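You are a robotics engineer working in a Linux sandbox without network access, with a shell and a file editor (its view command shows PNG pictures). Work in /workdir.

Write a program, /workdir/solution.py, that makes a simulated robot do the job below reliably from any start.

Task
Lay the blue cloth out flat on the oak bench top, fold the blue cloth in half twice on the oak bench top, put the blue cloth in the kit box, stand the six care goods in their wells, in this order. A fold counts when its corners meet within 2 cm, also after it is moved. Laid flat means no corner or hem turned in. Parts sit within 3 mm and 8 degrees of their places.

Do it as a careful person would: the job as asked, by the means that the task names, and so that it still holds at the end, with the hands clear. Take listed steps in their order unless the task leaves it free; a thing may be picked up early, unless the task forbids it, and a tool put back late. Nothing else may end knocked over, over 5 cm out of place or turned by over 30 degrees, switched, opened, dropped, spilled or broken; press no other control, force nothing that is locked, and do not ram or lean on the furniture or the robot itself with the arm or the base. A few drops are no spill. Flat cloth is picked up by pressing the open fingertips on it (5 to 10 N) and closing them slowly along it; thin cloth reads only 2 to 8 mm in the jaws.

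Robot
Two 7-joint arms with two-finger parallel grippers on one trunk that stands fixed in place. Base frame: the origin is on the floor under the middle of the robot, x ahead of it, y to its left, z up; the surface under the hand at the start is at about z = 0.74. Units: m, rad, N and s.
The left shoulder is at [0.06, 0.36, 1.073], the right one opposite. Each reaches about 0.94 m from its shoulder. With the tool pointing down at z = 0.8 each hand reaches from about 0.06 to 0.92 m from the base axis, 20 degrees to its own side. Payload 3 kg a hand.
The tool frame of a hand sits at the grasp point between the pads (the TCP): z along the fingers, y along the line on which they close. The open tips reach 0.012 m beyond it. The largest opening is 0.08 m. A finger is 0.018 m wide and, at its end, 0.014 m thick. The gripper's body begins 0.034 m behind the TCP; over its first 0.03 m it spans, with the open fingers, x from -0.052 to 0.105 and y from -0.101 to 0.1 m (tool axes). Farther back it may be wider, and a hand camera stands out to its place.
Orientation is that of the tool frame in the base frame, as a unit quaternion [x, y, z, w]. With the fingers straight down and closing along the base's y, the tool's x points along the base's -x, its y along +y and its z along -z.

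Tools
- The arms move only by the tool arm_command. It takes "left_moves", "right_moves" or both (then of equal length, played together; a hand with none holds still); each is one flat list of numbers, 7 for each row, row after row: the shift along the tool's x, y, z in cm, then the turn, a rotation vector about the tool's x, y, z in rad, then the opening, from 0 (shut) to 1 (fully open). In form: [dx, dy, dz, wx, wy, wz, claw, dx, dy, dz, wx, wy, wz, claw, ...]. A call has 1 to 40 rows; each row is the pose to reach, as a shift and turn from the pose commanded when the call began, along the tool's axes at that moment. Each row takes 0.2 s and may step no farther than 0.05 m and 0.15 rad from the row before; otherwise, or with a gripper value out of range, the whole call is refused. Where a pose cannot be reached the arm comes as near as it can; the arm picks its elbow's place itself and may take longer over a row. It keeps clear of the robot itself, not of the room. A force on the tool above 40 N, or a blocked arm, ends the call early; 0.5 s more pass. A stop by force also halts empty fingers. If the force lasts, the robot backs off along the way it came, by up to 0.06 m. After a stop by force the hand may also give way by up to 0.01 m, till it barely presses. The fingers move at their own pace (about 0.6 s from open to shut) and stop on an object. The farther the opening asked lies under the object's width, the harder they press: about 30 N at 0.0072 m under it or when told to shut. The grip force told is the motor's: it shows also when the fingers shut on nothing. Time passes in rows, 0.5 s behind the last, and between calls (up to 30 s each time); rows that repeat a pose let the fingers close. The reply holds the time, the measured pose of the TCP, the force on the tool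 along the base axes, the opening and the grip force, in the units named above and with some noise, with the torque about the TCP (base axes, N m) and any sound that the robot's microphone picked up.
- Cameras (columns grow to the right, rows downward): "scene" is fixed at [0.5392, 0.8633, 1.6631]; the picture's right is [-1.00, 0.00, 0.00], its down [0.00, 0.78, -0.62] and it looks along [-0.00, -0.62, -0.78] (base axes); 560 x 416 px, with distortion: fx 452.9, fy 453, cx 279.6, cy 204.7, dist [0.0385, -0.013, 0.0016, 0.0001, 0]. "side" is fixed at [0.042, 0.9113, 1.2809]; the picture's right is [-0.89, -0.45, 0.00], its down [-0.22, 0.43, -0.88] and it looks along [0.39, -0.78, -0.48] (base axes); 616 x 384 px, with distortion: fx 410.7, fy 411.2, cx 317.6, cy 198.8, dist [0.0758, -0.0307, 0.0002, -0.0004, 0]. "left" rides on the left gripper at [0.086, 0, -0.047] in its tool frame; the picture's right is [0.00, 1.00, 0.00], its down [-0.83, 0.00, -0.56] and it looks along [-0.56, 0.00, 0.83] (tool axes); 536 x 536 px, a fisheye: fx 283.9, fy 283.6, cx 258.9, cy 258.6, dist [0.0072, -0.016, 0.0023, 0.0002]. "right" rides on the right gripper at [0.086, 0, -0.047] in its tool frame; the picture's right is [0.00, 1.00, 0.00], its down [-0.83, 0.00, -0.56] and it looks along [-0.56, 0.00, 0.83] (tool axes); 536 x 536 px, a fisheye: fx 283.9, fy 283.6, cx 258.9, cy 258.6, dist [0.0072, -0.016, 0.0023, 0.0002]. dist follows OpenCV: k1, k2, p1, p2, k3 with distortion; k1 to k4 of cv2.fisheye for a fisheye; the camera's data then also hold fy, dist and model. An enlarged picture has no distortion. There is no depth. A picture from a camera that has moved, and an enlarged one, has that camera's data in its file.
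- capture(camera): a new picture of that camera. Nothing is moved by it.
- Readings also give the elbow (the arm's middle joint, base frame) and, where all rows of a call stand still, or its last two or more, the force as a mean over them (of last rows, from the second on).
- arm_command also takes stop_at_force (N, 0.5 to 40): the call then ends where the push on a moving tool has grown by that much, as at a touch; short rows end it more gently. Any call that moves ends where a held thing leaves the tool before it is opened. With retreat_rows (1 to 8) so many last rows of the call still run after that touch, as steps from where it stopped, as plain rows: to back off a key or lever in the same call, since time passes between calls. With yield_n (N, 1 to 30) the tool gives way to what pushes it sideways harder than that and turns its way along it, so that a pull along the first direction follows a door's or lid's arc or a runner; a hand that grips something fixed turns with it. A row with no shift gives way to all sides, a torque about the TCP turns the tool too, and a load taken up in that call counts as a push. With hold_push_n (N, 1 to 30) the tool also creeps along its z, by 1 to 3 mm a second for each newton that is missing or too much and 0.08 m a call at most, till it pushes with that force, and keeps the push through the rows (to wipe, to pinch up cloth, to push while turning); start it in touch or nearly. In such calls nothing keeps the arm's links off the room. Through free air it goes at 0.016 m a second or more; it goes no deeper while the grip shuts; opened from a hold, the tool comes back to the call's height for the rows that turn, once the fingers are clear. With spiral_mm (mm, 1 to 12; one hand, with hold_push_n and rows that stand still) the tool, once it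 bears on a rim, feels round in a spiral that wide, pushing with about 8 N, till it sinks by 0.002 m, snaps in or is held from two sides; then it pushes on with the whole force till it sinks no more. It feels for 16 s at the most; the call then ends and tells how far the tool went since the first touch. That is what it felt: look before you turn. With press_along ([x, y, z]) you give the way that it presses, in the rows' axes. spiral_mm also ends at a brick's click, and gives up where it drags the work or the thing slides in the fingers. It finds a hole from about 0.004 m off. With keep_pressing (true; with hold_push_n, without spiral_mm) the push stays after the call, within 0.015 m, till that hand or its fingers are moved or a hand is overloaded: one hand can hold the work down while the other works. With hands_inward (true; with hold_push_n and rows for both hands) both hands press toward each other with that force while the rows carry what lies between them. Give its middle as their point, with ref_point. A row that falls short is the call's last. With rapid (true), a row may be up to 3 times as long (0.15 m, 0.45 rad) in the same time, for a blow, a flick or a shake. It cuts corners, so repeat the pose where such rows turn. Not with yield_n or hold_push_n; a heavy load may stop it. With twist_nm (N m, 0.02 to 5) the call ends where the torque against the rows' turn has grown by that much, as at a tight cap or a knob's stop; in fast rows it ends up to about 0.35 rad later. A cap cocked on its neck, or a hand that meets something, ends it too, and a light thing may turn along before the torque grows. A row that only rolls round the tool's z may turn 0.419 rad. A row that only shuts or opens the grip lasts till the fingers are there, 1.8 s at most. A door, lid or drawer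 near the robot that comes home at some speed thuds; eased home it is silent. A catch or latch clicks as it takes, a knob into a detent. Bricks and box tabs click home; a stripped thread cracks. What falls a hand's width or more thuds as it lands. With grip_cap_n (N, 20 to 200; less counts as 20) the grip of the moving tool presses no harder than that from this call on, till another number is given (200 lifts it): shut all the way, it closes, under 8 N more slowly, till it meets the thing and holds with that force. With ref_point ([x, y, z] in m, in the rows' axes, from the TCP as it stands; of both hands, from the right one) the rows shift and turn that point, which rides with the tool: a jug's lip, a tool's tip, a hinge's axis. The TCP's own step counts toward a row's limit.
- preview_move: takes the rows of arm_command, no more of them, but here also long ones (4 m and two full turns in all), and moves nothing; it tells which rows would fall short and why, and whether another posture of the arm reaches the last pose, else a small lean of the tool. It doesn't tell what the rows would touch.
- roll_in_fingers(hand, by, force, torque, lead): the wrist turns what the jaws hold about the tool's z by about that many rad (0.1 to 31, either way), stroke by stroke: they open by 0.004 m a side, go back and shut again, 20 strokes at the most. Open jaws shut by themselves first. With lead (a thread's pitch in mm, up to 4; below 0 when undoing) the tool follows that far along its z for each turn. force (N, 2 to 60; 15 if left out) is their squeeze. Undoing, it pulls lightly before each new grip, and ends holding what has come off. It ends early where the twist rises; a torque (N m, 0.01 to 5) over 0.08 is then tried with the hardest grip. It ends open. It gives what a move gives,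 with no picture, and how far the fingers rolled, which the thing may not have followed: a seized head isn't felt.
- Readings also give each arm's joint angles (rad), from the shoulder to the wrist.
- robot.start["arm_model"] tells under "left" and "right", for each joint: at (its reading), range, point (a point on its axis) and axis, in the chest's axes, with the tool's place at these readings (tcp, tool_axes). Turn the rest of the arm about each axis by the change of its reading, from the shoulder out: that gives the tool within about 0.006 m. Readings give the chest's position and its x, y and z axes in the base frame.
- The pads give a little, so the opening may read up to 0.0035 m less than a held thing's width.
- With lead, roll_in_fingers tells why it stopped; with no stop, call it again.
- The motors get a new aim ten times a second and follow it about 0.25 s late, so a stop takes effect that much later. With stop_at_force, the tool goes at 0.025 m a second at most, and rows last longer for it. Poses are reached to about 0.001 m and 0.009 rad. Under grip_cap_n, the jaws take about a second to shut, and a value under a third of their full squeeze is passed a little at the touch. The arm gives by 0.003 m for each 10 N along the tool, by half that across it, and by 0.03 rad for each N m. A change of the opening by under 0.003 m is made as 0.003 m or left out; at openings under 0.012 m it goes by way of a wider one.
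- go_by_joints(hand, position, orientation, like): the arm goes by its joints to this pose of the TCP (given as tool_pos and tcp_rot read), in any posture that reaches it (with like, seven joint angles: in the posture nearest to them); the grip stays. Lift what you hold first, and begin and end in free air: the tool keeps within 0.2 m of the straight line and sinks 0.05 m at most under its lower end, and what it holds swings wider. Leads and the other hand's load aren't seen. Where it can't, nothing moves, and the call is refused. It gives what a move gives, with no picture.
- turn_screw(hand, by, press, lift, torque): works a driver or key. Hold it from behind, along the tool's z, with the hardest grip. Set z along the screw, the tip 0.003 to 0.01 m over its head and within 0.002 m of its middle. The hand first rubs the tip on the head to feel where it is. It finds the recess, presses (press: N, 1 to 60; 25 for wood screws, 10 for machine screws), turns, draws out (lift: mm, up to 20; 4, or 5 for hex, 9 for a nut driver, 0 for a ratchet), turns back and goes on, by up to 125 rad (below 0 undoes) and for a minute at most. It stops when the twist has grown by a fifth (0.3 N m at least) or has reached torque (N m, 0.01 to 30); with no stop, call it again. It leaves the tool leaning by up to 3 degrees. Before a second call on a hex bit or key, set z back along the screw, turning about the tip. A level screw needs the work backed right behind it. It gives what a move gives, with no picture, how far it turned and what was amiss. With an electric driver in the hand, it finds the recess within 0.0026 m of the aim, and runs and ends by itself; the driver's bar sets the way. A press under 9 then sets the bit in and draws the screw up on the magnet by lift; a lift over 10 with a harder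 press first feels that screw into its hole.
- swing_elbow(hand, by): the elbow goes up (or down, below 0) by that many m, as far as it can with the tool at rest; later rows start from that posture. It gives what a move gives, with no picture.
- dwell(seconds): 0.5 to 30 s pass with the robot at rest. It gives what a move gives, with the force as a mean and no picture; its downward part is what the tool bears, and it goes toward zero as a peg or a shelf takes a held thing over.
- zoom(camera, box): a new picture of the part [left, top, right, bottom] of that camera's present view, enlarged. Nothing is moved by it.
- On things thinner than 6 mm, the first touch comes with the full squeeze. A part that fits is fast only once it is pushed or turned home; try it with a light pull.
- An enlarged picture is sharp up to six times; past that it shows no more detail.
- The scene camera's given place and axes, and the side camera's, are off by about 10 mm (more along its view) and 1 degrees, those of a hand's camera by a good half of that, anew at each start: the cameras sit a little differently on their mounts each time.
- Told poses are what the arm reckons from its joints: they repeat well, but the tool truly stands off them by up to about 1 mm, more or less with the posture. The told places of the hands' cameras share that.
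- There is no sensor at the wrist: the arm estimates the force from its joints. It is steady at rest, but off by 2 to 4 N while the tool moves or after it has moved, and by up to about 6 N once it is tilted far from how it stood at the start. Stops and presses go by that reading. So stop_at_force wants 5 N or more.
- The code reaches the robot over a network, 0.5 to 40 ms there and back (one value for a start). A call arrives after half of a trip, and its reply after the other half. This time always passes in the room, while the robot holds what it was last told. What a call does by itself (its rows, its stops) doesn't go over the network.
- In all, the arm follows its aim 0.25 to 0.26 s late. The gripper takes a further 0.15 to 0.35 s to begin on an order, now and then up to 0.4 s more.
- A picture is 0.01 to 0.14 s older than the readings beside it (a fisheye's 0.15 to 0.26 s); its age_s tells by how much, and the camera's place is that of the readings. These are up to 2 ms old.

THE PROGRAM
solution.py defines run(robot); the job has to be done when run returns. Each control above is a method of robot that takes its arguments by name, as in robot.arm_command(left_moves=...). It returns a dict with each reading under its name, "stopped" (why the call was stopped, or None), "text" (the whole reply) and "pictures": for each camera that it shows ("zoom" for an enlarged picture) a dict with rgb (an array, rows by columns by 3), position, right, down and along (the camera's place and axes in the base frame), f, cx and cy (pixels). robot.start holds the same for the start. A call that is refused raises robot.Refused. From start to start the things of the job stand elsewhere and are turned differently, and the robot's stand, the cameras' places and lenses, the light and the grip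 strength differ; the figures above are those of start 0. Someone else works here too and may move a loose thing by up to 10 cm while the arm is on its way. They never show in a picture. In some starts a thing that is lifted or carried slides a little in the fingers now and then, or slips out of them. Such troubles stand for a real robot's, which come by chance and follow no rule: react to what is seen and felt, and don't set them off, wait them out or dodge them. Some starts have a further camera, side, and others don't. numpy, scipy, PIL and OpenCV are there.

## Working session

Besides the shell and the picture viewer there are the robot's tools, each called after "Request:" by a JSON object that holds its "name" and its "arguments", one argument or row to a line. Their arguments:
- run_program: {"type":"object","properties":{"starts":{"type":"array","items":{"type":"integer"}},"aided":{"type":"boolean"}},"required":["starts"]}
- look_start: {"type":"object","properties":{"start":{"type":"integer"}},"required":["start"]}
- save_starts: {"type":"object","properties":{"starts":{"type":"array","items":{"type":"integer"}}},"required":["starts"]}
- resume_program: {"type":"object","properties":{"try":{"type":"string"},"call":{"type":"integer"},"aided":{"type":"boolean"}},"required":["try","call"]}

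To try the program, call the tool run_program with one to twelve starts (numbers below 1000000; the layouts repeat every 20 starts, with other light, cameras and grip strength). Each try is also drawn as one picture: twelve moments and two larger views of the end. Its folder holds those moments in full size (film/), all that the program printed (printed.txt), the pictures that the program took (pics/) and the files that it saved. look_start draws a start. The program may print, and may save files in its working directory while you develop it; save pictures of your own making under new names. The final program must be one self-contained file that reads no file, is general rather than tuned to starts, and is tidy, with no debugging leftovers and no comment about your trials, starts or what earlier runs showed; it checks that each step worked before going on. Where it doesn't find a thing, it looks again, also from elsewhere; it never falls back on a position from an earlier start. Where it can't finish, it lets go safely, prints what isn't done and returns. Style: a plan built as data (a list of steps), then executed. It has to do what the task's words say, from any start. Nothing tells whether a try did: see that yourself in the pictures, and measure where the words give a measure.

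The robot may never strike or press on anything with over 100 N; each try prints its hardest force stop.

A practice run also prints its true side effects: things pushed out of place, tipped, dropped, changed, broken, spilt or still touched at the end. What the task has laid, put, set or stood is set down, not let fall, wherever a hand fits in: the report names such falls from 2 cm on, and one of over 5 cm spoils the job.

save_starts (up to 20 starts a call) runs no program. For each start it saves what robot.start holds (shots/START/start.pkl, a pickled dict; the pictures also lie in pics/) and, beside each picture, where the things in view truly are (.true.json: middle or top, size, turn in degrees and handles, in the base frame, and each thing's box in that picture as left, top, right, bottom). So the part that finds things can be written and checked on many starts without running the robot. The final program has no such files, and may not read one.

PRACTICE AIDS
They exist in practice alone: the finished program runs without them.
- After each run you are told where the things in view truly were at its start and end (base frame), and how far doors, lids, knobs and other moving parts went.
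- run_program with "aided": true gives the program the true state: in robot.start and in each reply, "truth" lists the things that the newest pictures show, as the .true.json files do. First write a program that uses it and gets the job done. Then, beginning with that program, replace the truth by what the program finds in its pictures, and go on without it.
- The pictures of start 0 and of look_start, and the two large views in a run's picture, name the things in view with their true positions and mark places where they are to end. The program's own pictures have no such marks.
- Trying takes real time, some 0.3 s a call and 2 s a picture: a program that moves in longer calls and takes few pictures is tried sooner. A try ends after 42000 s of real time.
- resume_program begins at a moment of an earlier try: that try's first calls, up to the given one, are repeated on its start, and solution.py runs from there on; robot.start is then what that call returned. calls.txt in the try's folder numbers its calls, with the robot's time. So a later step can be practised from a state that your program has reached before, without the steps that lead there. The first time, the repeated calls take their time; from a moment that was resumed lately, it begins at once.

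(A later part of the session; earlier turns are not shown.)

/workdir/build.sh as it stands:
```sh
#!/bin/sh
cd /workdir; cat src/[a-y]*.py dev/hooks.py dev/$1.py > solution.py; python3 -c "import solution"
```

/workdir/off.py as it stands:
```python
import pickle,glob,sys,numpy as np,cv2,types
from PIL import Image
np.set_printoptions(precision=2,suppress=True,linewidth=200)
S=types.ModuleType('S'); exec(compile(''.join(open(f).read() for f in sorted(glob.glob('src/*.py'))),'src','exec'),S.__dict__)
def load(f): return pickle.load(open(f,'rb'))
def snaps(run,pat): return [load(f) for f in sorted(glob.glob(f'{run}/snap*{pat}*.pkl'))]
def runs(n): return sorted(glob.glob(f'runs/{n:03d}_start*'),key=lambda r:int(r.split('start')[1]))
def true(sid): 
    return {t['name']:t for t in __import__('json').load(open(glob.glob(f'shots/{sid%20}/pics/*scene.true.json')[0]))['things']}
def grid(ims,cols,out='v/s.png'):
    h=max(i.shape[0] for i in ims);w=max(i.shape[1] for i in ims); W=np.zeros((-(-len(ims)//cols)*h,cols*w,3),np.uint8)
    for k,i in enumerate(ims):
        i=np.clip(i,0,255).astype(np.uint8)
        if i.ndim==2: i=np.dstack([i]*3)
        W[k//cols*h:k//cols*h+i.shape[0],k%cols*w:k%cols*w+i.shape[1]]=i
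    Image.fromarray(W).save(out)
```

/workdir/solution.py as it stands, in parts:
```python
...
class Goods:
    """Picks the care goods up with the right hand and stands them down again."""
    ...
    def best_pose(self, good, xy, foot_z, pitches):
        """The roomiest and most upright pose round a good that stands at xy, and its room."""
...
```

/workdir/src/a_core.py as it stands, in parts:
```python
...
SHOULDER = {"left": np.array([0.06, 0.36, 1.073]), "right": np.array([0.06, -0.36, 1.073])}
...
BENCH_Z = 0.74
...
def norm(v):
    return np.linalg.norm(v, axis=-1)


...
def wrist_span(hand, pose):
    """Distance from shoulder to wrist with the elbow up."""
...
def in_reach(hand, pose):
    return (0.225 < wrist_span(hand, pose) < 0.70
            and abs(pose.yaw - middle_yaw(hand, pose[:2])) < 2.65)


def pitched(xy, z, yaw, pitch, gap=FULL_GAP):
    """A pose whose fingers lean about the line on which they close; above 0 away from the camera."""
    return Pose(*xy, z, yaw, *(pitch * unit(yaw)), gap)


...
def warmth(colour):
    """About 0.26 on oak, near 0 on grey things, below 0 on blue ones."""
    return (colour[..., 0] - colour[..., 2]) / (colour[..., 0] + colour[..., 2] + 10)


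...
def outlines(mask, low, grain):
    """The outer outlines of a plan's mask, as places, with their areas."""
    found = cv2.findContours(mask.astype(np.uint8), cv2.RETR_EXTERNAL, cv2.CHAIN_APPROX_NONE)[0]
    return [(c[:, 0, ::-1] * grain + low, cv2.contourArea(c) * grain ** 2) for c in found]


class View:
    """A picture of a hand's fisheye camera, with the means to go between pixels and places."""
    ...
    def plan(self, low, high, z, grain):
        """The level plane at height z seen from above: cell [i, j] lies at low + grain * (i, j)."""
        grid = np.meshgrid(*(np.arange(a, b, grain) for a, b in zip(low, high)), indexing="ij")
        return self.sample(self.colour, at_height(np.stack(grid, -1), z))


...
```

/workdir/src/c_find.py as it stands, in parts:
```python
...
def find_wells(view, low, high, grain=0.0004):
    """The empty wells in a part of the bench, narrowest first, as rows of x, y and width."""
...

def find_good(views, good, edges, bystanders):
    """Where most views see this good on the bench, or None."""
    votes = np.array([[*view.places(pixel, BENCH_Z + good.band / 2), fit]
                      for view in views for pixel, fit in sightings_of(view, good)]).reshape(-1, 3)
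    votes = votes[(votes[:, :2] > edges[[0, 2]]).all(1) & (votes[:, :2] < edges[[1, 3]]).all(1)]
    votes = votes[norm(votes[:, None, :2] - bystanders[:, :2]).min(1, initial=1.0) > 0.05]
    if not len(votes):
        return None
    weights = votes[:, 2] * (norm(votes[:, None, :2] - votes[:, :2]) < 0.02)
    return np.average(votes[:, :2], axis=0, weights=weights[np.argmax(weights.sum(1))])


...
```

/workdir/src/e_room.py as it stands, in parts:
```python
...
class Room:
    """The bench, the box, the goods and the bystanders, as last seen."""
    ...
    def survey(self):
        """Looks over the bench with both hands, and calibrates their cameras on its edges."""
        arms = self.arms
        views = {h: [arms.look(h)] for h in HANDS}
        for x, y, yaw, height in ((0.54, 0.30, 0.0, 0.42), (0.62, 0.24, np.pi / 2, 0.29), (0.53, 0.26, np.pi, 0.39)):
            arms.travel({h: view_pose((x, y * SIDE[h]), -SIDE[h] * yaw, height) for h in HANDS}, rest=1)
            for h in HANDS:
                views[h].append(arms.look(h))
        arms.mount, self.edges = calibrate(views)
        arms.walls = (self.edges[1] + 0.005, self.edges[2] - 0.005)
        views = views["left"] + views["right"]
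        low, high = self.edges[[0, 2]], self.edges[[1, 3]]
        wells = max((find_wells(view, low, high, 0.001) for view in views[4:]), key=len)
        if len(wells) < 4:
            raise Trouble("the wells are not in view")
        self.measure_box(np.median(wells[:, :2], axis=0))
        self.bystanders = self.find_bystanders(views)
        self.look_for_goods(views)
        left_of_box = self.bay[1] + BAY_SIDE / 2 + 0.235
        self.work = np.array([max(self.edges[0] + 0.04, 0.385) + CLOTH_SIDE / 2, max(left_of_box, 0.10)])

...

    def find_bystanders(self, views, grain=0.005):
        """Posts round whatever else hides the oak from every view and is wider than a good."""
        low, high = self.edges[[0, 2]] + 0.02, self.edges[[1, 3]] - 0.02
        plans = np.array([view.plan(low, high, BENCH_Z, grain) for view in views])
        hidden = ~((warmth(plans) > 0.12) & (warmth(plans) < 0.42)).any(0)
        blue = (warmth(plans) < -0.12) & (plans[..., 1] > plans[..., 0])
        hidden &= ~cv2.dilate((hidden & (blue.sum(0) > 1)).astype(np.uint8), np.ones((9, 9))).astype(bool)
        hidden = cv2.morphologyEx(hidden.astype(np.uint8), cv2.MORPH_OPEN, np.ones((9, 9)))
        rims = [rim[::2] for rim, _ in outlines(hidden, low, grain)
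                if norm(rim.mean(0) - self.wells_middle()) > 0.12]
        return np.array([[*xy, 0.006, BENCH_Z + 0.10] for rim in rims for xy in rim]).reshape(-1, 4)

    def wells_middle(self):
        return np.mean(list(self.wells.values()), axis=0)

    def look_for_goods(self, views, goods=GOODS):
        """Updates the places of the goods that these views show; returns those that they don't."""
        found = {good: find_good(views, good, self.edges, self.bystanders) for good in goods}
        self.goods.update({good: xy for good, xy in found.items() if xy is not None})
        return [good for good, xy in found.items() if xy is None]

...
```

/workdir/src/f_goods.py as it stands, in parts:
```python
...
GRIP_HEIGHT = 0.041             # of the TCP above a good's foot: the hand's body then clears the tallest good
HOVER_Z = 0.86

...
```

View /workdir/start0/pics/000_scene.png

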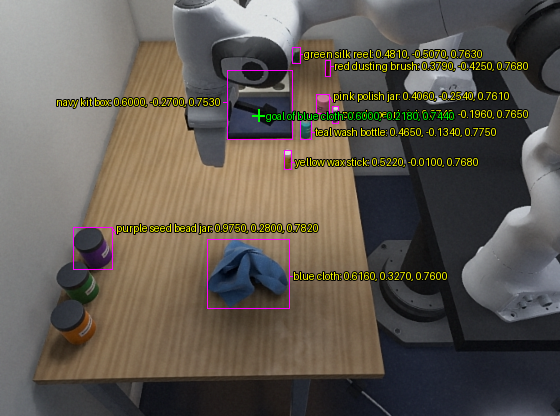

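```bash
cd /workdir; cat t5.py; cat dev/lib.py dev/e4.py; python3 -c "
import off,json
print(json.dumps(off.true(0),indent=0)[:3500])"
```

```text
from off import *
import time
M=load('mounts6.pkl')
class A: pass
for r in runs(6):
    sid=int(r.split('start')[1]); T=true(sid); B=np.array(T['oak bench top']['top'][:2])
    V=[S.View(d['pic'],M[sid][h]) for h in S.HANDS for d in snaps(r,'cal?_'+h)]
    a=A(); room=S.Room(a); room.edges=np.array([B[0]-.35,B[0]+.35,B[1]-.6,B[1]+.6]); a.walls=(room.edges[1]+.005,room.edges[2]-.005)
    c=B+[-.09,-.323]; v=S.View(snaps(r,'near0_right')[0]['pic'],M[sid]['right'])
    room.wells=dict(zip(sorted(S.GOODS,key=lambda g:g.width),S.find_wells(v,c-.22,c+.22)[:,:2])); room.bay=B+[-.09,-.178]
    room.bystanders=room.find_bystanders(V); miss=room.look_for_goods(V); G=S.Goods(a,room); t=time.time(); out=[]
    for g in S.GOODS:
        p,f=G.best_pose(g,room.goods[g],.74,(0, -0.1, -0.2, -0.32, -0.45, 0.15, 0.3, 0.45)); pit=S.unit(p.yaw)@p[4:6]
        q,f2=G.best_pose(g,room.wells[g],.744,[pit]); out.append(f'{p.yaw:.1f}/{pit:.2f}/{f*1000:.0f}>{q.yaw:.1f}/{f2*1000:.0f}'); sp=G.free_spot(g); room.goods[g]=room.wells[g]
    print(sid,len(room.bystanders),room.bystanders[:,:2].min(0,initial=9)-B,room.bystanders[:,:2].max(0,initial=-9)-B,miss,out,sp-B,round(time.time()-t,1))
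import time, pickle
import numpy as np, cv2
from scipy.spatial.transform import Rotation as Rot
TABLE=0.74
def log(*a):
    with open('log.txt','a') as f: print(*a,file=f)
def down(yaw=0., pitch=0., roll=0.):
    """yaw about base z; pitch>0 leans the fingers forward (away from camera)"""
    return Rot.from_euler('z',yaw)*Rot.from_euler('y',-pitch)*Rot.from_euler('x',roll)*Rot.from_quat([0,1,0,0])
class Rig:
    def __init__(s,robot):
        s.robot=robot; s.st=dict(robot.start); s.claw={h:min(1,robot.start[h+'_opening']/.08) for h in('left','right')}
        for h in s.claw:
            if s.claw[h]<.12: s.claw[h]=0.
        s.t0=time.time(); s.n=0; s.k=0
    def pos(s,h): return np.array(s.st[h+'_tool_pos'],float)
    def rot(s,h): return Rot.from_quat(s.st[h+'_tcp_rot'])
    def take(s,r,what=''):
        s.n+=1
        s.st.update({k:v for k,v in r.items()})
        msg=f"#{s.n} {what} real={time.time()-s.t0:.0f} clk={r.get('clock')} stop={str(r.get('stopped'))[:70]}"
        for h in('left','right'):
            if h[0].upper() in what.split(':')[0] and h+'_tool_pos' in r: msg+=f" {h[0]}={r[h+'_tool_pos']} F={r[h+'_force']} o={r[h+'_opening']} g={r[h+'_gripper_force']}"
        log(msg); return r
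    def cloth(s):
        for t in s.st.get('truth',{}).get('things',[]) if isinstance(s.st.get('truth'),dict) else s.st.get('truth',[]):
            if t['name']=='blue cloth': return t
    def rows(s,h,way):
        p0,r0=s.pos(h),s.rot(h); out=[]
        for p,r,c in way:
            out+=list(r0.inv().apply(np.asarray(p)-p0)*100)+list((r0.inv()*r).as_rotvec())+[float(c)]
        return [round(float(v),5) for v in out]
    def move(s,step=.045,turn=.14,hold=0,**kw):
        ways={h:kw.pop(h) for h in('left','right') if h in kw}
        ways={h:(w if isinstance(w,list) else [w]) for h,w in ways.items()}
        cur={h:(s.pos(h),s.rot(h),s.claw[h]) for h in ways}; path={h:[] for h in ways}
        for i in range(max(len(w) for w in ways.values())):
            nxt={};n=1
            for h,w in ways.items():
                g=tuple(w[min(i,len(w)-1)])+(None,)*3
                nxt[h]=(cur[h][0] if g[0] is None else np.asarray(g[0],float),cur[h][1] if g[1] is None else g[1],cur[h][2] if g[2] is None else g[2])
                n=max(n,int(np.ceil(np.linalg.norm(nxt[h][0]-cur[h][0])/step)),int(np.ceil((cur[h][1].inv()*nxt[h][1]).magnitude()/turn)))
            for h in ways:
                a,b=cur[h],nxt[h]; w=(a[1].inv()*b[1]).as_rotvec()
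                path[h]+=[(a[0]+(b[0]-a[0])*k/n,a[1]*Rot.from_rotvec(w*k/n),b[2]) for k in range(1,n+1)]
            cur=nxt
        for h in ways: path[h]+=[path[h][-1]]*hold
        N=len(next(iter(path.values())))
        for i in range(0,N,40):
            r=s.robot.arm_command(**{h+'_moves':s.rows(h,path[h][i:i+40]) for h in ways},**kw)
            for h in ways: s.claw[h]=path[h][i:i+40][-1][2]
            s.take(r,''.join(h[0].upper() for h in ways)+f': {min(40,N-i)} rows')
            if r['stopped']: break
        return r
    def snap(s,cam,tag=None):
        r=s.robot.capture(camera=cam); s.n+=1; s.st.update(r)
        p=r['pictures'][cam]; c=s.cloth()
        s.k+=1
        pickle.dump({'pic':p,'cloth':c,'st':{k:v for k,v in s.st.items() if k not in('pictures','text')}},open(f'snap{s.k:02d}_{tag or ""}_{cam}.pkl','wb'))
        log(f'#{s.n} snap{s.k} {cam} {tag} real={time.time()-s.t0:.0f}',c and (c.get('own_corners'),c.get('lies_open'),c.get('top_z'),{k:c[k] for k in c if k not in('name','box','corners','centre','own_corners','lies_open','top_z')}))
        return p

def side_rot(az,dip=0.):
    return down(az,np.pi/2-dip)
def thing(robot,name):
    return [t for t in robot.start['truth'] if t['name']==name][0]
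def start_id(robot):
    K={(0.6581,0.2306):0,(0.4804,0.0669):1,(0.483,0.0473):2,(0.5956,0.2632):3,(0.676,0.1743):4,(0.5148,0.1834):5,(0.4802,0.0689):6,(0.5914,0.1984):7,(0.4807,0.2654):8,(0.5423,0.1109):9,(0.6035,0.1539):10,(0.6719,0.0375):11}
    p=np.array(robot.start['left_tool_pos'][:2]); return min(K.items(),key=lambda kv:np.linalg.norm(p-kv[0]))[1]
def wrap(a,c=0.,per=2*np.pi): return (a-c+per/2)%per-per/2+c
def pinch(g,h,xy,yaw,op=.03,force=7):
    c=op/.08
    g.move(**{h:[([*xy,.83],down(yaw),c),([*xy,.758],down(yaw),c)]})
    g.move(**{h:[(None,None,c)]*4+[(None,None,v) for v in np.linspace(c,0,7)[1:]]},hold=3,hold_push_n=force)
def heap_grasp(g):
    c=g.cloth(); cc=np.array(c['centre'])
    k=np.array(c['own_corners'][0]); k=k+(cc-k)*.2
    yaw=np.arctan2(*(cc-k)[1::-1])
    g.move(left=[([k[0],k[1],.85],down(yaw),1),([k[0],k[1],.758],down(yaw),1)])
    g.move(left=(None,None,0))
def project(p,P):
    P=np.asarray(P,float); d=P-np.asarray(p['position'])
    x=d@np.asarray(p['right']);y=d@np.asarray(p['down']);z=d@np.asarray(p['along'])
    m=p.get('model'); k=p.get('dist')
    if m=='fisheye':
        r=np.hypot(x,y); t=np.arctan2(r,z); t2=t*t
        td=t*(1+t2*(k[0]+t2*(k[1]+t2*(k[2]+t2*k[3]))))
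        s=td/np.maximum(r,1e-12); a=x*s;b=y*s
    else:
        a=x/z;b=y/z
        if k is not None:
            r2=a*a+b*b; g=1+r2*(k[0]+r2*(k[1]+r2*k[4]))
            a,b=a*g+2*k[2]*a*b+k[3]*(r2+2*a*a), b*g+k[2]*(r2+2*b*b)+2*k[3]*a*b
    return np.stack([p['cx']+p['f']*a,p['cy']+p.get('fy',p['f'])*b],-1)
RES=.001
def unit(a): return np.array([np.cos(a),np.sin(a)])
def ang(v): return float(np.arctan2(v[1],v[0]))
def P3(xy,z): return np.array([xy[0],xy[1],z])
def plan_view(p,lo,hi,z):
    X,Y=np.meshgrid(np.arange(lo[0],hi[0],RES),np.arange(lo[1],hi[1],RES),indexing='ij')
    uv=project(p,np.stack([X,Y,np.full_like(X,z)],-1)).astype(np.float32)
    return cv2.remap(np.ascontiguousarray(p['rgb']),uv[...,0],uv[...,1],cv2.INTER_LINEAR)
def cloth_outline(p,lo,hi,z=.744):
    im=cv2.GaussianBlur(plan_view(p,lo,hi,z).astype(np.float32),(0,0),1)
    m=((im[...,2]-im[...,0])/(im[...,2]+im[...,0]+10)>.08)&(im[...,2]>45)
    m=cv2.morphologyEx(m.astype(np.uint8),cv2.MORPH_OPEN,np.ones((3,3),np.uint8))
    c=max(cv2.findContours(m,cv2.RETR_EXTERNAL,cv2.CHAIN_APPROX_NONE)[0],key=cv2.contourArea)
    return c[:,0,::-1]*RES+lo, cv2.contourArea(c)*RES**2
def tip_of(out,d):
    i=np.argmax(out@d); t=out[i]; dist=np.linalg.norm(out-t,axis=1); n=len(out)
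    a=out[(i+np.argmax(np.roll(dist,-i)>.04))%n]; b=out[(i-np.argmax(np.roll(dist[::-1],i+1)>.04))%n]
    u,v=(a-t)/np.linalg.norm(a-t),(b-t)/np.linalg.norm(b-t)
    return t,ang(u+v),np.arccos(np.clip(u@v,-1,1))
def view_pose(xy,yaw,h=.38,pitch=-.3):
    R=down(yaw,pitch); return P3(xy,TABLE+h)-R.apply([.086,0,-.047]),R
def pinch2(g,h,xy,yaw,op,force=7,zs=.758,via=None):
    c=op/.08
    g.move(**{h:(via or [])+[([*xy,.84],down(yaw),c),([*xy,zs],down(yaw),c)]})
    g.move(**{h:[(None,None,c)]*4+[(None,None,v) for v in np.linspace(c,0,9)[1:]]},hold=4,hold_push_n=force)
    return g.st[h+'_opening']
def run(robot):
    g=Rig(robot); B=thing(robot,'oak bench top')['top']; sid=start_id(robot)
    near=B[0]-.34; yL=B[1]+.59
    yR=max([B[1]-.08]+[t['centre'][1] for t in robot.start['truth'] if 'foot_top_z' in t and t['size'][0]<.05])+.03
    lo=np.array([near+.003,yR]); hi=np.array([near+.55,yL-.003]); ym=min((yR+yL)/2,yR+.26)
    OP,IN,F=[(.04,.03,7),(.055,.035,7),(.04,.03,10),(.07,.04,7)][sid%4]; log('variant',OP,IN,F)
    def look(h,xy,yaw,tag,pre=[]):
        g.move(**{h:pre+[view_pose(xy,yaw)+(1,)]}); return cloth_outline(g.snap(h,tag),lo,hi)
    def take(h,d,yaw0,xy,tag,pre=[]):
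        for k in range(3):
            out,area=look(h,xy,yaw0,tag,pre); t,th,w=tip_of(out,d); th=wrap(th,yaw0)
            log('tip',t,th,w,'area',area)
            o=pinch2(g,h,t+(IN+.005*k)*unit(th),th,min(.08,OP+.015*k),F)
            g.move(**{h:(g.pos(h)+[0,0,.03],)}); g.snap(h,'pinch')
            if g.st[h+'_opening']>.0008: return
            pre=[(g.pos(h)+[0,0,.05],None,.5)]
        raise RuntimeError('no pinch')
    def let_go(*hs):
        g.move(**{h:(None,None,.6) for h in hs})
    c=g.cloth(); cc=np.array(c['centre']); k=np.array(c['own_corners'][0]); k=k+(cc-k)*.1; yaw=wrap(ang(cc-k),-.5)
    g.move(left=[([k[0],k[1],.85],down(yaw),1),([k[0],k[1],.756],down(yaw),1)]); g.move(left=(None,None,0))
    xs=min(near+.48,.82)
    g.move(left=[(g.pos('left')+[0,0,.1],),([xs,ym,1.10],down(0,.3)),([near+.06,ym,.79],down(0))],step=.04)
    let_go('left')
    take('left',unit(0),-np.pi,[near+.26,ym],'tail1',[(g.pos('left')+[0,0,.12],),([near+.15,ym,1.0],down(-1.6))])
    T1=np.array([near+.09,yR+.11]); d=unit(.87); th=.87-np.pi
    g.move(left=[(g.pos('left')+[0,0,.1],),(P3(T1-.07*d,1.15),down(th)),(P3(T1-.07*d,1.13),),(P3(T1+.03*d,1.08),),(P3(T1+.36*d,.775),)],step=.04)
    take('right',-d,.87,T1+.03*d,'tail2',[([.45,-.1,1.1],)])
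    a,b=g.pos('left'),g.pos('right'); W=min(np.linalg.norm((a-b)[:2])+.005,.36); log('W',W)
    yc=yR+.10+W/2
    def both(x,z,yaw,p=0): return ([x,yc+W/2,z],down(-yaw)),([x,yc-W/2,z],Rot.from_rotvec(-p*P3(unit(.6+np.pi/2),0))*down(yaw))
    w=[(([*a[:2],.9],),([*b[:2],.9],)),both(near+.2,1.0,1.57,.3),both(near+.24,.97,1.57,.4),both(near+.04,.775,1.3)]
    g.move(left=[x[0] for x in w],right=[x[1] for x in w],step=.04)
    let_go('left')
    take('left',unit(0),-np.pi,[near+.16,yc+.04],'tri',[(g.pos('left')+[0,0,.12],)])
    a,b=g.pos('left'),g.pos('right'); log('W',np.linalg.norm((a-b)[:2])); W=.24; yc=yR+.10+W/2
    w=[(([*a[:2],.9],),([*b[:2],.9],)),both(near+.2,1.06,1.57,.3),both(near+.33,1.03,1.3,.6),both(near+.05,.765,.785)]
    g.move(left=[x[0] for x in w],right=[x[1] for x in w],step=.04)
    g.snap('side','laid')
    let_go('left','right')
    g.move(left=[(g.pos('left')+[0,0,.1],),view_pose([near+.18,yc],0)],right=[(g.pos('right')+[0,0,.1],),([.45,-.2,1.05],down(0))])
    g.snap('left','flat')
{
"blue cloth": {
"name": "blue cloth",
"centre": [
0.616,
0.327,
0.76
],
"corners": [
[
0.708,
0.378,
0.77
],
[
0.561,
0.39,
0.765
],
[
0.541,
0.32,
0.741
],
[
0.661,
0.235,
0.744
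]
],
"top_z": 0.799,
"own_corners": [
[
0.531,
0.369,
0.746
],
[
0.606,
0.312,
0.741
],
[
0.586,
0.267,
0.743
],
[
0.659,
0.414,
0.741
]
],
"lies_open": 0.24,
"box": [
207,
239,
289,
308
]
},
"oak bench top": {
"name": "oak bench top",
"top": [
0.69,
-0.04,
0.74
],
"size": [
1.18,
0.68
],
"yaw": -90.0
},
"kit box": {
"name": "kit box",
"top": [
0.6,
-0.218,
0.744
],
"size": [
0.184,
0.182
],
"yaw": -90.0
},
"teal wash bottle": {
"name": "teal wash bottle",
"centre": [
0.465,
-0.134,
0.775
],
"size": [
0.031,
0.031,
0.07
],
"yaw": -50.0,
"tilt": 0,
"foot_top_z": [
0.74,
0.81
],
"box": [
300,
115,
311,
139
]
},
"yellow wax stick": {
"name": "yellow wax stick",
"centre": [
0.522,
-0.01,
0.768
],
"size": [
0.02,
0.02,
0.056
],
"yaw": 143.0,
"tilt": 0,
"foot_top_z": [
0.74,
0.796
],
"box": [
284,
150,
291,
169
]
},
"pink polish jar": {
"name": "pink polish jar",
"centre": [
0.406,
-0.254,
0.761
],
"size": [
0.038,
0.038,
0.042
],
"yaw": -122.0,
"tilt": 0,
"foot_top_z": [
0.74,
0.782
],
"box": [
316,
94,
329,
113
]
},
"red dusting brush": {
"name": "red dusting brush",
"centre": [
0.379,
-0.425,
0.768
],
"size": [
0.014,
0.014,
0.057
],
"yaw": 6.0,
"tilt": 0,
"foot_top_z": [
0.74,
0.797
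],
"box": [
325,
60,
330,
76
]
},
"green silk reel": {
"name": "green silk reel",
"centre": [
0.481,
-0.507,
0.763
],
"size": [
0.025,
0.025,
0.046
],
"yaw": 149.0,
"tilt": 0,
"foot_top_z": [
0.74,
0.786
],
"box": [
292,
47,
300,
63
]
},
"purple pearl vial": {
"name": "purple pearl vial",
"centre": [
0.374,
-0.196,
0.765
],
"size": [
0.016,
0.016,
0.05
],
"yaw": 101.0,
"tilt": 0,
"foot_top_z": [
0.74,
0.79
],
"box": [
332,
106,
338,
123
]
},
"navy kit box": {
"name": "navy kit box",
"centre": [
0.6,
-0.27,
0.753
],
"size": [
0.296,
0.19,
0.026
],
"yaw": -90.0,
"tilt": 0,
"foot_top_z": [
0.74,
0.766
],
"box": [
227,
70,
292,
139
]
},
"purple seed bead jar": {
"name": "purple seed bead jar",
"centre": [
0.975,
0.28,
0.782
],
"size": [
0.062,
0.062,
0.084
],
"yaw": -81.0,
"tilt": 0,
"foot_top_z": [
0.74,
0.824
],
"box": [
73,
227,
112,
269
]
}
}
```

```bash
cd /workdir; sed -i 's/0.225 < wrist_span(hand, pose) < 0.70/0.222 < wrist_span(hand, pose) < 0.70/' src/a_core.py
sed -i 's/(0, -0.1, -0.2, -0.32, -0.45, 0.15, 0.3, 0.45))/PITCHES)/; s/^HOVER_Z = 0.86/HOVER_Z = 0.86\nPITCHES = (0, -0.1, -0.2, -0.32, -0.45, -0.56, 0.15, 0.3, 0.45, 0.56)/' src/f_goods.py
sed -i 's/(0, -0.1, -0.2, -0.32, -0.45, 0.15, 0.3, 0.45)/S.PITCHES/' t5.py; python3 t5.py
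```

```text
0 53 [ 0.23 -0.58] [0.33 0.44] [] ['0.4/0.00/13>0.1/7', '-0.2/0.00/21>0.0/7', '0.6/0.00/43>0.8/7', '0.7/0.00/20>0.1/7', '-0.1/0.00/75>0.0/7', '0.4/0.00/13>0.5/7'] [ 0.08 -0.32] 1.1
1 67 [ 0.18 -0.58] [0.32 0.43] [] ['0.5/0.00/25>-0.1/7', '0.3/0.00/10>-0.1/7', '0.0/0.00/12>-0.8/7', '0.1/0.00/15>-0.0/7', '-0.1/0.00/25>-0.1/7', '0.3/0.00/34>0.6/7'] [ 0.01 -0.45] 1.2
2 16 [0.3  0.39] [0.33 0.44] [] ['0.7/-0.20/39>0.0/5', '-0.5/0.00/15>-0.1/7', '-0.4/0.00/18>-0.7/7', '0.8/0.00/49>0.0/7', '-0.1/-0.10/24>-0.1/6', '0.3/-0.45/49>0.0/4'] [ 0.08 -0.32] 0.9
3 58 [ 0.22 -0.58] [0.33 0.58] [] ['0.8/0.00/49>0.2/7', '0.3/0.00/20>0.1/7', '0.4/-0.20/11>0.7/5', '-0.1/0.00/21>0.4/7', '0.7/0.00/15>0.1/7', '0.1/0.00/72>0.6/7'] [ 0.08 -0.32] 1.2
5 36 [0.28 0.39] [0.33 0.53] [] ['0.6/0.00/29>0.4/7', '0.7/-0.10/27>0.2/6', '0.9/0.00/37>0.8/7', '0.3/0.00/12>0.5/7', '-0.1/0.00/13>0.2/7', '0.2/-0.20/64>0.3/5'] [ 0.08 -0.32] 1.1
7 17 [0.29 0.39] [0.33 0.44] [] ['0.2/-0.32/13>0.0/5', '0.5/-0.32/17>-0.1/5', '1.2/-0.10/13>-0.7/6', '-0.1/-0.45/49>0.0/4', '0.9/0.00/14>-0.1/7', '0.9/0.00/49>0.6/7'] [ 0.08 -0.32] 0.9
8 0 [8.46 8.94] [-9.54 -9.06] [] ['0.7/-0.20/32>0.4/5', '0.1/-0.32/17>0.3/5', '0.5/-0.45/31>0.7/4', '1.9/0.00/14>0.4/7', '0.9/0.00/15>0.2/7', '1.2/0.00/49>0.6/7'] [ 0.08 -0.32] 0.9
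11 36 [ 0.28 -0.43] [0.33 0.43] [] ['-0.2/0.00/18>-0.1/7', '-1.0/0.00/19>-0.2/7', '0.7/0.00/75>-0.8/7', '-0.5/0.00/50>-0.1/7', '-0.4/0.00/30>-0.1/7', '0.4/-0.10/46>0.1/6'] [ 0.08 -0.32] 1.0
12 58 [ 0.12 -0.58] [0.33 0.58] [] ['-0.1/0.00/18>0.2/7', '0.6/0.00/23>0.1/7', '0.2/0.00/18>0.7/7', '0.4/0.00/35>0.4/7', '0.0/0.00/49>0.1/7', '0.7/0.00/75>0.6/7'] [-0.03 -0.46] 1.1
15 52 [ 0.14 -0.58] [0.33 0.43] [] ['0.5/0.00/19>0.1/7', '0.6/0.00/13>0.0/7', '-0.1/0.00/19>0.8/7', '0.3/0.00/21>0.1/7', '0.1/0.00/75>0.0/7', '-0.8/0.00/14>0.5/7'] [-0.03 -0.46] 1.3Traceback (most recent call last):
  File "/workdir/t5.py", line 13, in <module>
    p,f=G.best_pose(g,room.goods[g],.74,S.PITCHES); pit=S.unit(p.yaw)@p[4:6]
        ~~~~~~~~~~~^^^^^^^^^^^^^^^^^^^^^^^^^^^^^^^
  File "src", line 612, in best_pose
S.Trouble: no pose reaches the green silk reel
```

```bash
cd /workdir; cat > t6.py <<'E'
from off import *
for sid in range(20):
    T=true(sid); o=[]
    for g in S.GOODS:
        c=np.array(T[g.name]['centre'][:2]); r=S.norm(c-S.SHOULDER['right'][:2])
        if r<.27 or r>.7: o.append((g.name.split()[0],c.round(3).tolist(),round(r,3)))
    print(sid,T['oak bench top']['top'][:2],o)
for r in (.18,.2,.21,.22,.24,.26):
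    print(r,[round(S.wrist_span('right',S.pitched((.06+r,-.36),z,0,p)),3) for p in (-.45,-.56,-.7) for z in (.78,.86,.9)])
E
python3 t6.py
```

```text
0 [0.69, -0.04] []
1 [0.74, -0.14] []
2 [0.59, -0.09] [('teal', [0.283, -0.321], np.float64(0.226))]
3 [0.69, 0.01] []
4 [0.74, -0.09] []
5 [0.64, 0.06] []
6 [0.59, -0.09] [('purple', [0.29, -0.493], np.float64(0.266)), ('red', [0.303, -0.413], np.float64(0.249))]
7 [0.59, -0.09] [('pink', [0.32, -0.32], np.float64(0.263)), ('green', [0.301, -0.252], np.float64(0.264)), ('yellow', [0.282, -0.403], np.float64(0.226))]
8 [0.54, 0.06] [('green', [0.315, -0.313], np.float64(0.259)), ('purple', [0.255, -0.276], np.float64(0.212))]
9 [0.64, -0.09] [('green', [0.317, -0.292], np.float64(0.266))]
10 [0.74, -0.14] []
11 [0.64, -0.14] []
12 [0.79, 0.01] [('teal', [0.643, 0.089], np.float64(0.736))]
13 [0.79, -0.04] []
14 [0.69, -0.09] []
15 [0.79, -0.04] []
16 [0.64, -0.19] []
17 [0.64, 0.06] []
18 [0.69, 0.01] []
19 [0.64, -0.09] []
0.18 [np.float64(0.203), np.float64(0.193), np.float64(0.2), np.float64(0.227), np.float64(0.217), np.float64(0.223), np.float64(0.259), np.float64(0.248), np.float64(0.252)]
0.2 [np.float64(0.222), np.float64(0.213), np.float64(0.219), np.float64(0.247), np.float64(0.237), np.float64(0.243), np.float64(0.278), np.float64(0.268), np.float64(0.272)]
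0.21 [np.float64(0.232), np.float64(0.223), np.float64(0.229), np.float64(0.256), np.float64(0.247), np.float64(0.252), np.float64(0.288), np.float64(0.278), np.float64(0.281)]
0.22 [np.float64(0.241), np.float64(0.233), np.float64(0.238), np.float64(0.266), np.float64(0.257), np.float64(0.262), np.float64(0.298), np.float64(0.288), np.float64(0.291)]
0.24 [np.float64(0.261), np.float64(0.253), np.float64(0.258), np.float64(0.285), np.float64(0.277), np.float64(0.282), np.float64(0.317), np.float64(0.308), np.float64(0.311)]
0.26 [np.float64(0.28), np.float64(0.272), np.float64(0.277), np.float64(0.305), np.float64(0.297), np.float64(0.301), np.float64(0.337), np.float64(0.328), np.float64(0.331)]
```

```bash
cd /workdir; cat > t6.py <<'E'
from off import *
M=load('mounts6.pkl'); r='runs/006_start16'; sid=16; T=true(sid); B=np.array(T['oak bench top']['top'][:2])
V=[S.View(d['pic'],M[sid][h]) for h in S.HANDS for d in snaps(r,'cal?_'+h)]
class A: pass
a=A(); room=S.Room(a); room.edges=np.array([B[0]-.35,B[0]+.35,B[1]-.6,B[1]+.6]); a.walls=(room.edges[1]+.005,room.edges[2]-.005)
c=B+[-.09,-.323]; v=S.View(snaps(r,'near0_right')[0]['pic'],M[sid]['right'])
room.wells=dict(zip(sorted(S.GOODS,key=lambda g:g.width),S.find_wells(v,c-.22,c+.22)[:,:2])); room.bay=B+[-.09,-.178]
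room.bystanders=room.find_bystanders(V); miss=room.look_for_goods(V)
for g in S.GOODS: print(g.name,room.goods[g],T[g.name]['centre'],room.wells[g])
G=S.Goods(a,room)
for g in S.GOODS:
    try: print(G.best_pose(g,room.goods[g],.74,S.PITCHES))
    except Exception as e: print(e)
E
python3 t6.py
```

```text
pink polish jar [ 0.39 -0.49] [0.39, -0.493, 0.761] [ 0.49 -0.49]
green silk reel [0.95 0.21] [0.382, -0.63, 0.763] [ 0.56 -0.54]
purple pearl vial [ 0.42 -0.76] [0.423, -0.76, 0.765] [ 0.49 -0.54]
yellow wax stick [ 0.33 -0.37] [0.33, -0.369, 0.768] [ 0.56 -0.49]
red dusting brush [ 0.49 -0.6 ] [0.488, -0.602, 0.768] [ 0.61 -0.54]
teal wash bottle [ 0.4  -0.27] [0.397, -0.269, 0.775] [ 0.61 -0.49]
(Pose(x=np.float64(0.38608591775348083), y=np.float64(-0.49362361647027436), z=0.781, yaw=np.float64(-0.3035110520438689), lean_x=np.float64(0.0), lean_y=np.float64(-0.0), gap=0.054), np.float64(0.04546138741744893))
no pose reaches the green silk reel
(Pose(x=np.float64(0.4206938144157957), y=np.float64(-0.7626746836753121), z=0.781, yaw=np.float64(-1.5549388979965335), lean_x=np.float64(0.008879787967140448), lean_y=np.float64(-0.5599295932219145), gap=0.032), np.float64(0.005935230676403891))
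(Pose(x=np.float64(0.3316051388349857), y=np.float64(-0.3667957298899624), z=0.781, yaw=np.float64(0.06038275927930892), lean_x=np.float64(-0.19963550300706856), lean_y=np.float64(-0.012069214519376696), gap=0.036000000000000004), np.float64(0.01861954973266767))
(Pose(x=np.float64(0.48686893002827336), y=np.float64(-0.6026287180186373), z=0.781, yaw=np.float64(-1.4314555535148141), lean_x=np.float64(0.0), lean_y=np.float64(-0.0), gap=0.03), np.float64(0.01501588777384469))
(Pose(x=np.float64(0.3980490233708685), y=np.float64(-0.26736075227274464), z=0.781, yaw=np.float64(0.3528724582661482), lean_x=np.float64(0.0), lean_y=np.float64(0.0), gap=0.047), np.float64(0.033096358233144337))
```

```bash
cd /workdir; python3 - <<'E'
import re
s=open('src/c_find.py').read()
s=s.replace('''def find_good(views, good, edges, bystanders):
    """Where most views see this good on the bench, or None."""''','''def find_good(views, good, edges):
    """Where most views see this good on the right hand's part of the bench, or None."""''')
s=s.replace('''    votes = votes[norm(votes[:, None, :2] - bystanders[:, :2]).min(1, initial=1.0) > 0.05]
''','''    votes = votes[norm(votes[:, :2] - SHOULDER["right"][:2]) < 0.9]
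''')
open('src/c_find.py','w').write(s)
s=open('src/e_room.py').read()
s=s.replace('''        self.bystanders = self.find_bystanders(views)
        self.look_for_goods(views)
''','''        self.look_for_goods(views)
        self.bystanders = self.find_bystanders(views)
''')
s=s.replace("find_good(views, good, self.edges, self.bystanders)","find_good(views, good, self.edges)")
a=s.index('    def find_bystanders'); b=s.index('    def wells_middle')
s=s[:a]+'''    def find_bystanders(self, views, grain=0.005):
        """Posts round whatever hides the oak from every view, besides the cloth, the box and the goods."""
        low, high = self.edges[[0, 2]] + 0.02, self.edges[[1, 3]] - 0.02
        plans = np.array([view.plan(low, high, BENCH_Z, grain) for view in views])
        oak = (warmth(plans) > 0.12) & (warmth(plans) < 0.42)
        blue = (warmth(plans) < -0.12) & (plans[..., 1] > plans[..., 0])
        disc = cv2.getStructuringElement(cv2.MORPH_ELLIPSE, (9, 9))
        cloth = cv2.dilate((~oak.any(0) & (blue.sum(0) > 1)).astype(np.uint8), disc)
        hidden = cv2.morphologyEx((~oak.any(0) & (cloth == 0)).astype(np.uint8), cv2.MORPH_OPEN, disc)
        known = np.array([self.bay, self.wells_middle(), *self.goods.values()])
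        rims = [rim[::2] for rim, _ in outlines(hidden, low, grain) if norm(rim.mean(0) - known).min() > 0.08]
        return np.array([[*xy, 0.006, BENCH_Z + 0.10] for rim in rims for xy in rim]).reshape(-1, 4)

'''+s[b:]
open('src/e_room.py','w').write(s)
E
sed -i 's/room.bystanders=room.find_bystanders(V); miss=room.look_for_goods(V);/miss=room.look_for_goods(V); room.bystanders=room.find_bystanders(V); print("   ",sorted(set(map(tuple,((room.bystanders[:,:2]-B)*20).round().astype(int).tolist()))));/' t5.py; python3 t5.py
```

```text
    [(4, -10), (4, 11), (4, 12), (5, -12), (5, -11), (5, -10), (5, -9), (5, 6), (5, 11), (5, 12), (6, -12), (6, -10), (6, -9), (6, 6), (6, 7), (6, 8), (6, 9), (6, 11), (6, 12), (7, -12), (7, -11), (7, 8), (7, 9), (7, 11), (7, 12)]
0 87 [ 0.21 -0.58] [0.33 0.58] [] ['0.4/0.00/13>0.1/7', '-0.2/0.00/21>0.0/7', '0.6/0.00/43>0.8/7', '0.7/0.00/20>0.1/7', '-0.1/0.00/75>0.0/7', '0.4/0.00/13>0.5/7'] [ 0.08 -0.32] 1.2
    [(4, -10), (4, -9), (4, -8), (4, -7), (5, -11), (5, -10), (5, -8), (5, -7), (5, 6), (5, 7), (6, -12), (6, -11), (6, -10), (6, -9), (6, -8), (6, 6), (6, 7), (6, 8), (6, 9)]
1 83 [ 0.18 -0.58] [0.32 0.43] [] ['0.5/0.00/25>-0.1/7', '0.3/0.00/10>-0.1/7', '0.0/0.00/12>-0.8/7', '0.1/0.00/15>-0.0/7', '-0.1/0.00/25>-0.1/7', '0.3/0.00/34>0.6/7'] [ 0.01 -0.45] 1.3
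    [(5, 7), (6, 6), (6, 7), (6, 8), (6, 9), (7, 8), (7, 9)]
2 28 [0.27 0.31] [0.33 0.44] [] ['0.7/-0.20/39>0.0/5', '-0.5/0.00/15>-0.1/7', '-0.4/0.00/18>-0.7/7', '0.8/0.00/49>0.0/7', '-0.1/-0.10/24>-0.1/6', '0.3/-0.45/49>0.0/4'] [ 0.08 -0.32] 0.9
    [(4, -11), (4, -10), (4, 10), (4, 11), (5, -12), (5, -11), (5, -10), (5, 7), (5, 10), (5, 11), (5, 12), (6, -12), (6, -11), (6, -10), (6, 6), (6, 7), (6, 11), (6, 12), (7, -12), (7, -11)]
3 76 [ 0.21 -0.58] [0.33 0.58] [] ['0.8/0.00/49>0.2/7', '0.3/0.00/20>0.1/7', '0.4/-0.20/11>0.7/5', '-0.1/0.00/21>0.4/7', '0.7/0.00/15>0.1/7', '0.1/0.00/72>0.6/7'] [ 0.08 -0.32] 0.9
    [(5, 6), (5, 7), (5, 9), (5, 10), (6, -12), (6, -11), (6, 6), (6, 7), (6, 8), (6, 9), (6, 10), (6, 11), (7, -12), (7, -11), (7, 8), (7, 9), (7, 10), (7, 11)]
5 63 [ 0.27 -0.58] [0.33 0.55] [] ['0.6/0.00/29>0.4/7', '0.7/-0.10/27>0.2/6', '0.9/0.00/37>0.8/7', '0.3/0.00/12>0.5/7', '-0.1/0.00/13>0.2/7', '0.2/-0.20/64>0.3/5'] [ 0.08 -0.32] 0.6
    [(5, 6), (5, 7), (6, -9), (6, -8), (6, 6), (6, 7), (6, 8), (6, 9), (7, -9), (7, -8), (7, 8), (7, 9)]
7 39 [ 0.27 -0.44] [0.33 0.44] [] ['0.2/-0.32/13>0.0/5', '0.5/-0.32/17>-0.1/5', '1.2/-0.10/13>-0.7/6', '-0.1/-0.45/49>0.0/4', '0.9/0.00/14>-0.1/7', '0.9/0.00/49>0.6/7'] [ 0.08 -0.32] 0.5
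    [(5, 7), (6, 6), (6, 7)]
8 14 [0.27 0.31] [0.32 0.36] [] ['0.7/-0.20/32>0.4/5', '0.1/-0.32/17>0.3/5', '0.5/-0.45/31>0.7/4', '1.9/0.00/14>0.4/7', '0.9/0.00/15>0.2/7', '1.2/0.00/49>0.6/7'] [ 0.08 -0.32] 0.5
    [(5, -8), (5, 6), (5, 7), (6, -9), (6, -8), (6, -7), (6, 6), (6, 7), (6, 8), (6, 9), (7, -9), (7, -8), (7, -7), (7, 8), (7, 9)]
11 55 [ 0.27 -0.44] [0.33 0.44] [] ['-0.2/0.00/18>-0.1/7', '-1.0/0.00/19>-0.2/7', '0.7/0.00/75>-0.8/7', '-0.5/0.00/50>-0.1/7', '-0.4/0.00/30>-0.1/7', '0.4/-0.10/46>0.1/6'] [ 0.08 -0.32] 0.6
    [(2, -12), (2, -11), (2, -10), (3, -12), (3, -10), (3, 11), (3, 12), (4, -12), (4, -11), (4, -10), (4, 11), (4, 12), (5, -12), (5, 6), (5, 7), (6, 6), (6, 7), (6, 8), (6, 9), (7, 7), (7, 8), (7, 9)]
12 82 [ 0.1  -0.58] [0.33 0.58] [] ['-0.1/0.00/18>0.2/7', '0.6/0.00/23>0.1/7', '0.2/0.00/18>0.7/7', '0.4/0.00/35>0.4/7', '0.0/0.00/49>0.1/7', '0.7/0.00/75>0.6/7'] [-0.03 -0.46] 0.6
    [(2, -10), (3, -12), (3, -11), (3, -10), (4, -12), (4, -10), (5, -12), (5, -11), (5, -10), (5, 6), (5, 7), (6, -12), (6, -11), (6, 6), (6, 7), (6, 8), (6, 9), (7, 8), (7, 9)]
15 67 [ 0.12 -0.58] [0.33 0.43] [] ['0.5/0.00/19>0.1/7', '0.6/0.00/13>0.0/7', '-0.1/0.00/19>0.8/7', '0.3/0.00/21>0.1/7', '0.1/0.00/75>0.0/7', '-0.8/0.00/14>0.5/7'] [-0.03 -0.46] 0.8
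    [(5, -7), (5, -6), (6, -9), (6, -8), (6, -7), (6, -6), (6, 6), (6, 7), (7, -9), (7, -8), (7, -7), (7, -6)]
16 50 [ 0.27 -0.45] [0.33 0.35] [] ['-0.3/0.00/29>-0.2/7', '-0.6/0.00/33>-0.3/7', '-1.6/0.56/6>0.1/4', '0.1/-0.20/19>-0.2/5', '-1.4/0.00/15>-0.2/7', '0.4/0.00/33>-0.5/7'] [ 0.08 -0.32] 0.6
    [(5, -12), (5, -11), (5, 6), (5, 7), (5, 9), (5, 10), (6, -12), (6, -11), (6, 6), (6, 7), (6, 8), (6, 9), (6, 10), (6, 11), (6, 12), (7, -12), (7, -11), (7, 7), (7, 9), (7, 10), (7, 11), (7, 12)]
17 73 [ 0.26 -0.58] [0.33 0.57] [] ['1.0/0.00/49>0.4/7', '-0.7/0.00/12>0.2/7', '0.1/0.00/18>0.6/7', '0.1/0.00/17>0.5/7', '0.0/0.00/21>0.2/7', '0.6/0.00/29>0.5/7'] [ 0.08 -0.32] 0.8
```

```bash
cd /workdir; ./build.sh e6
```

```text
(no output)
```

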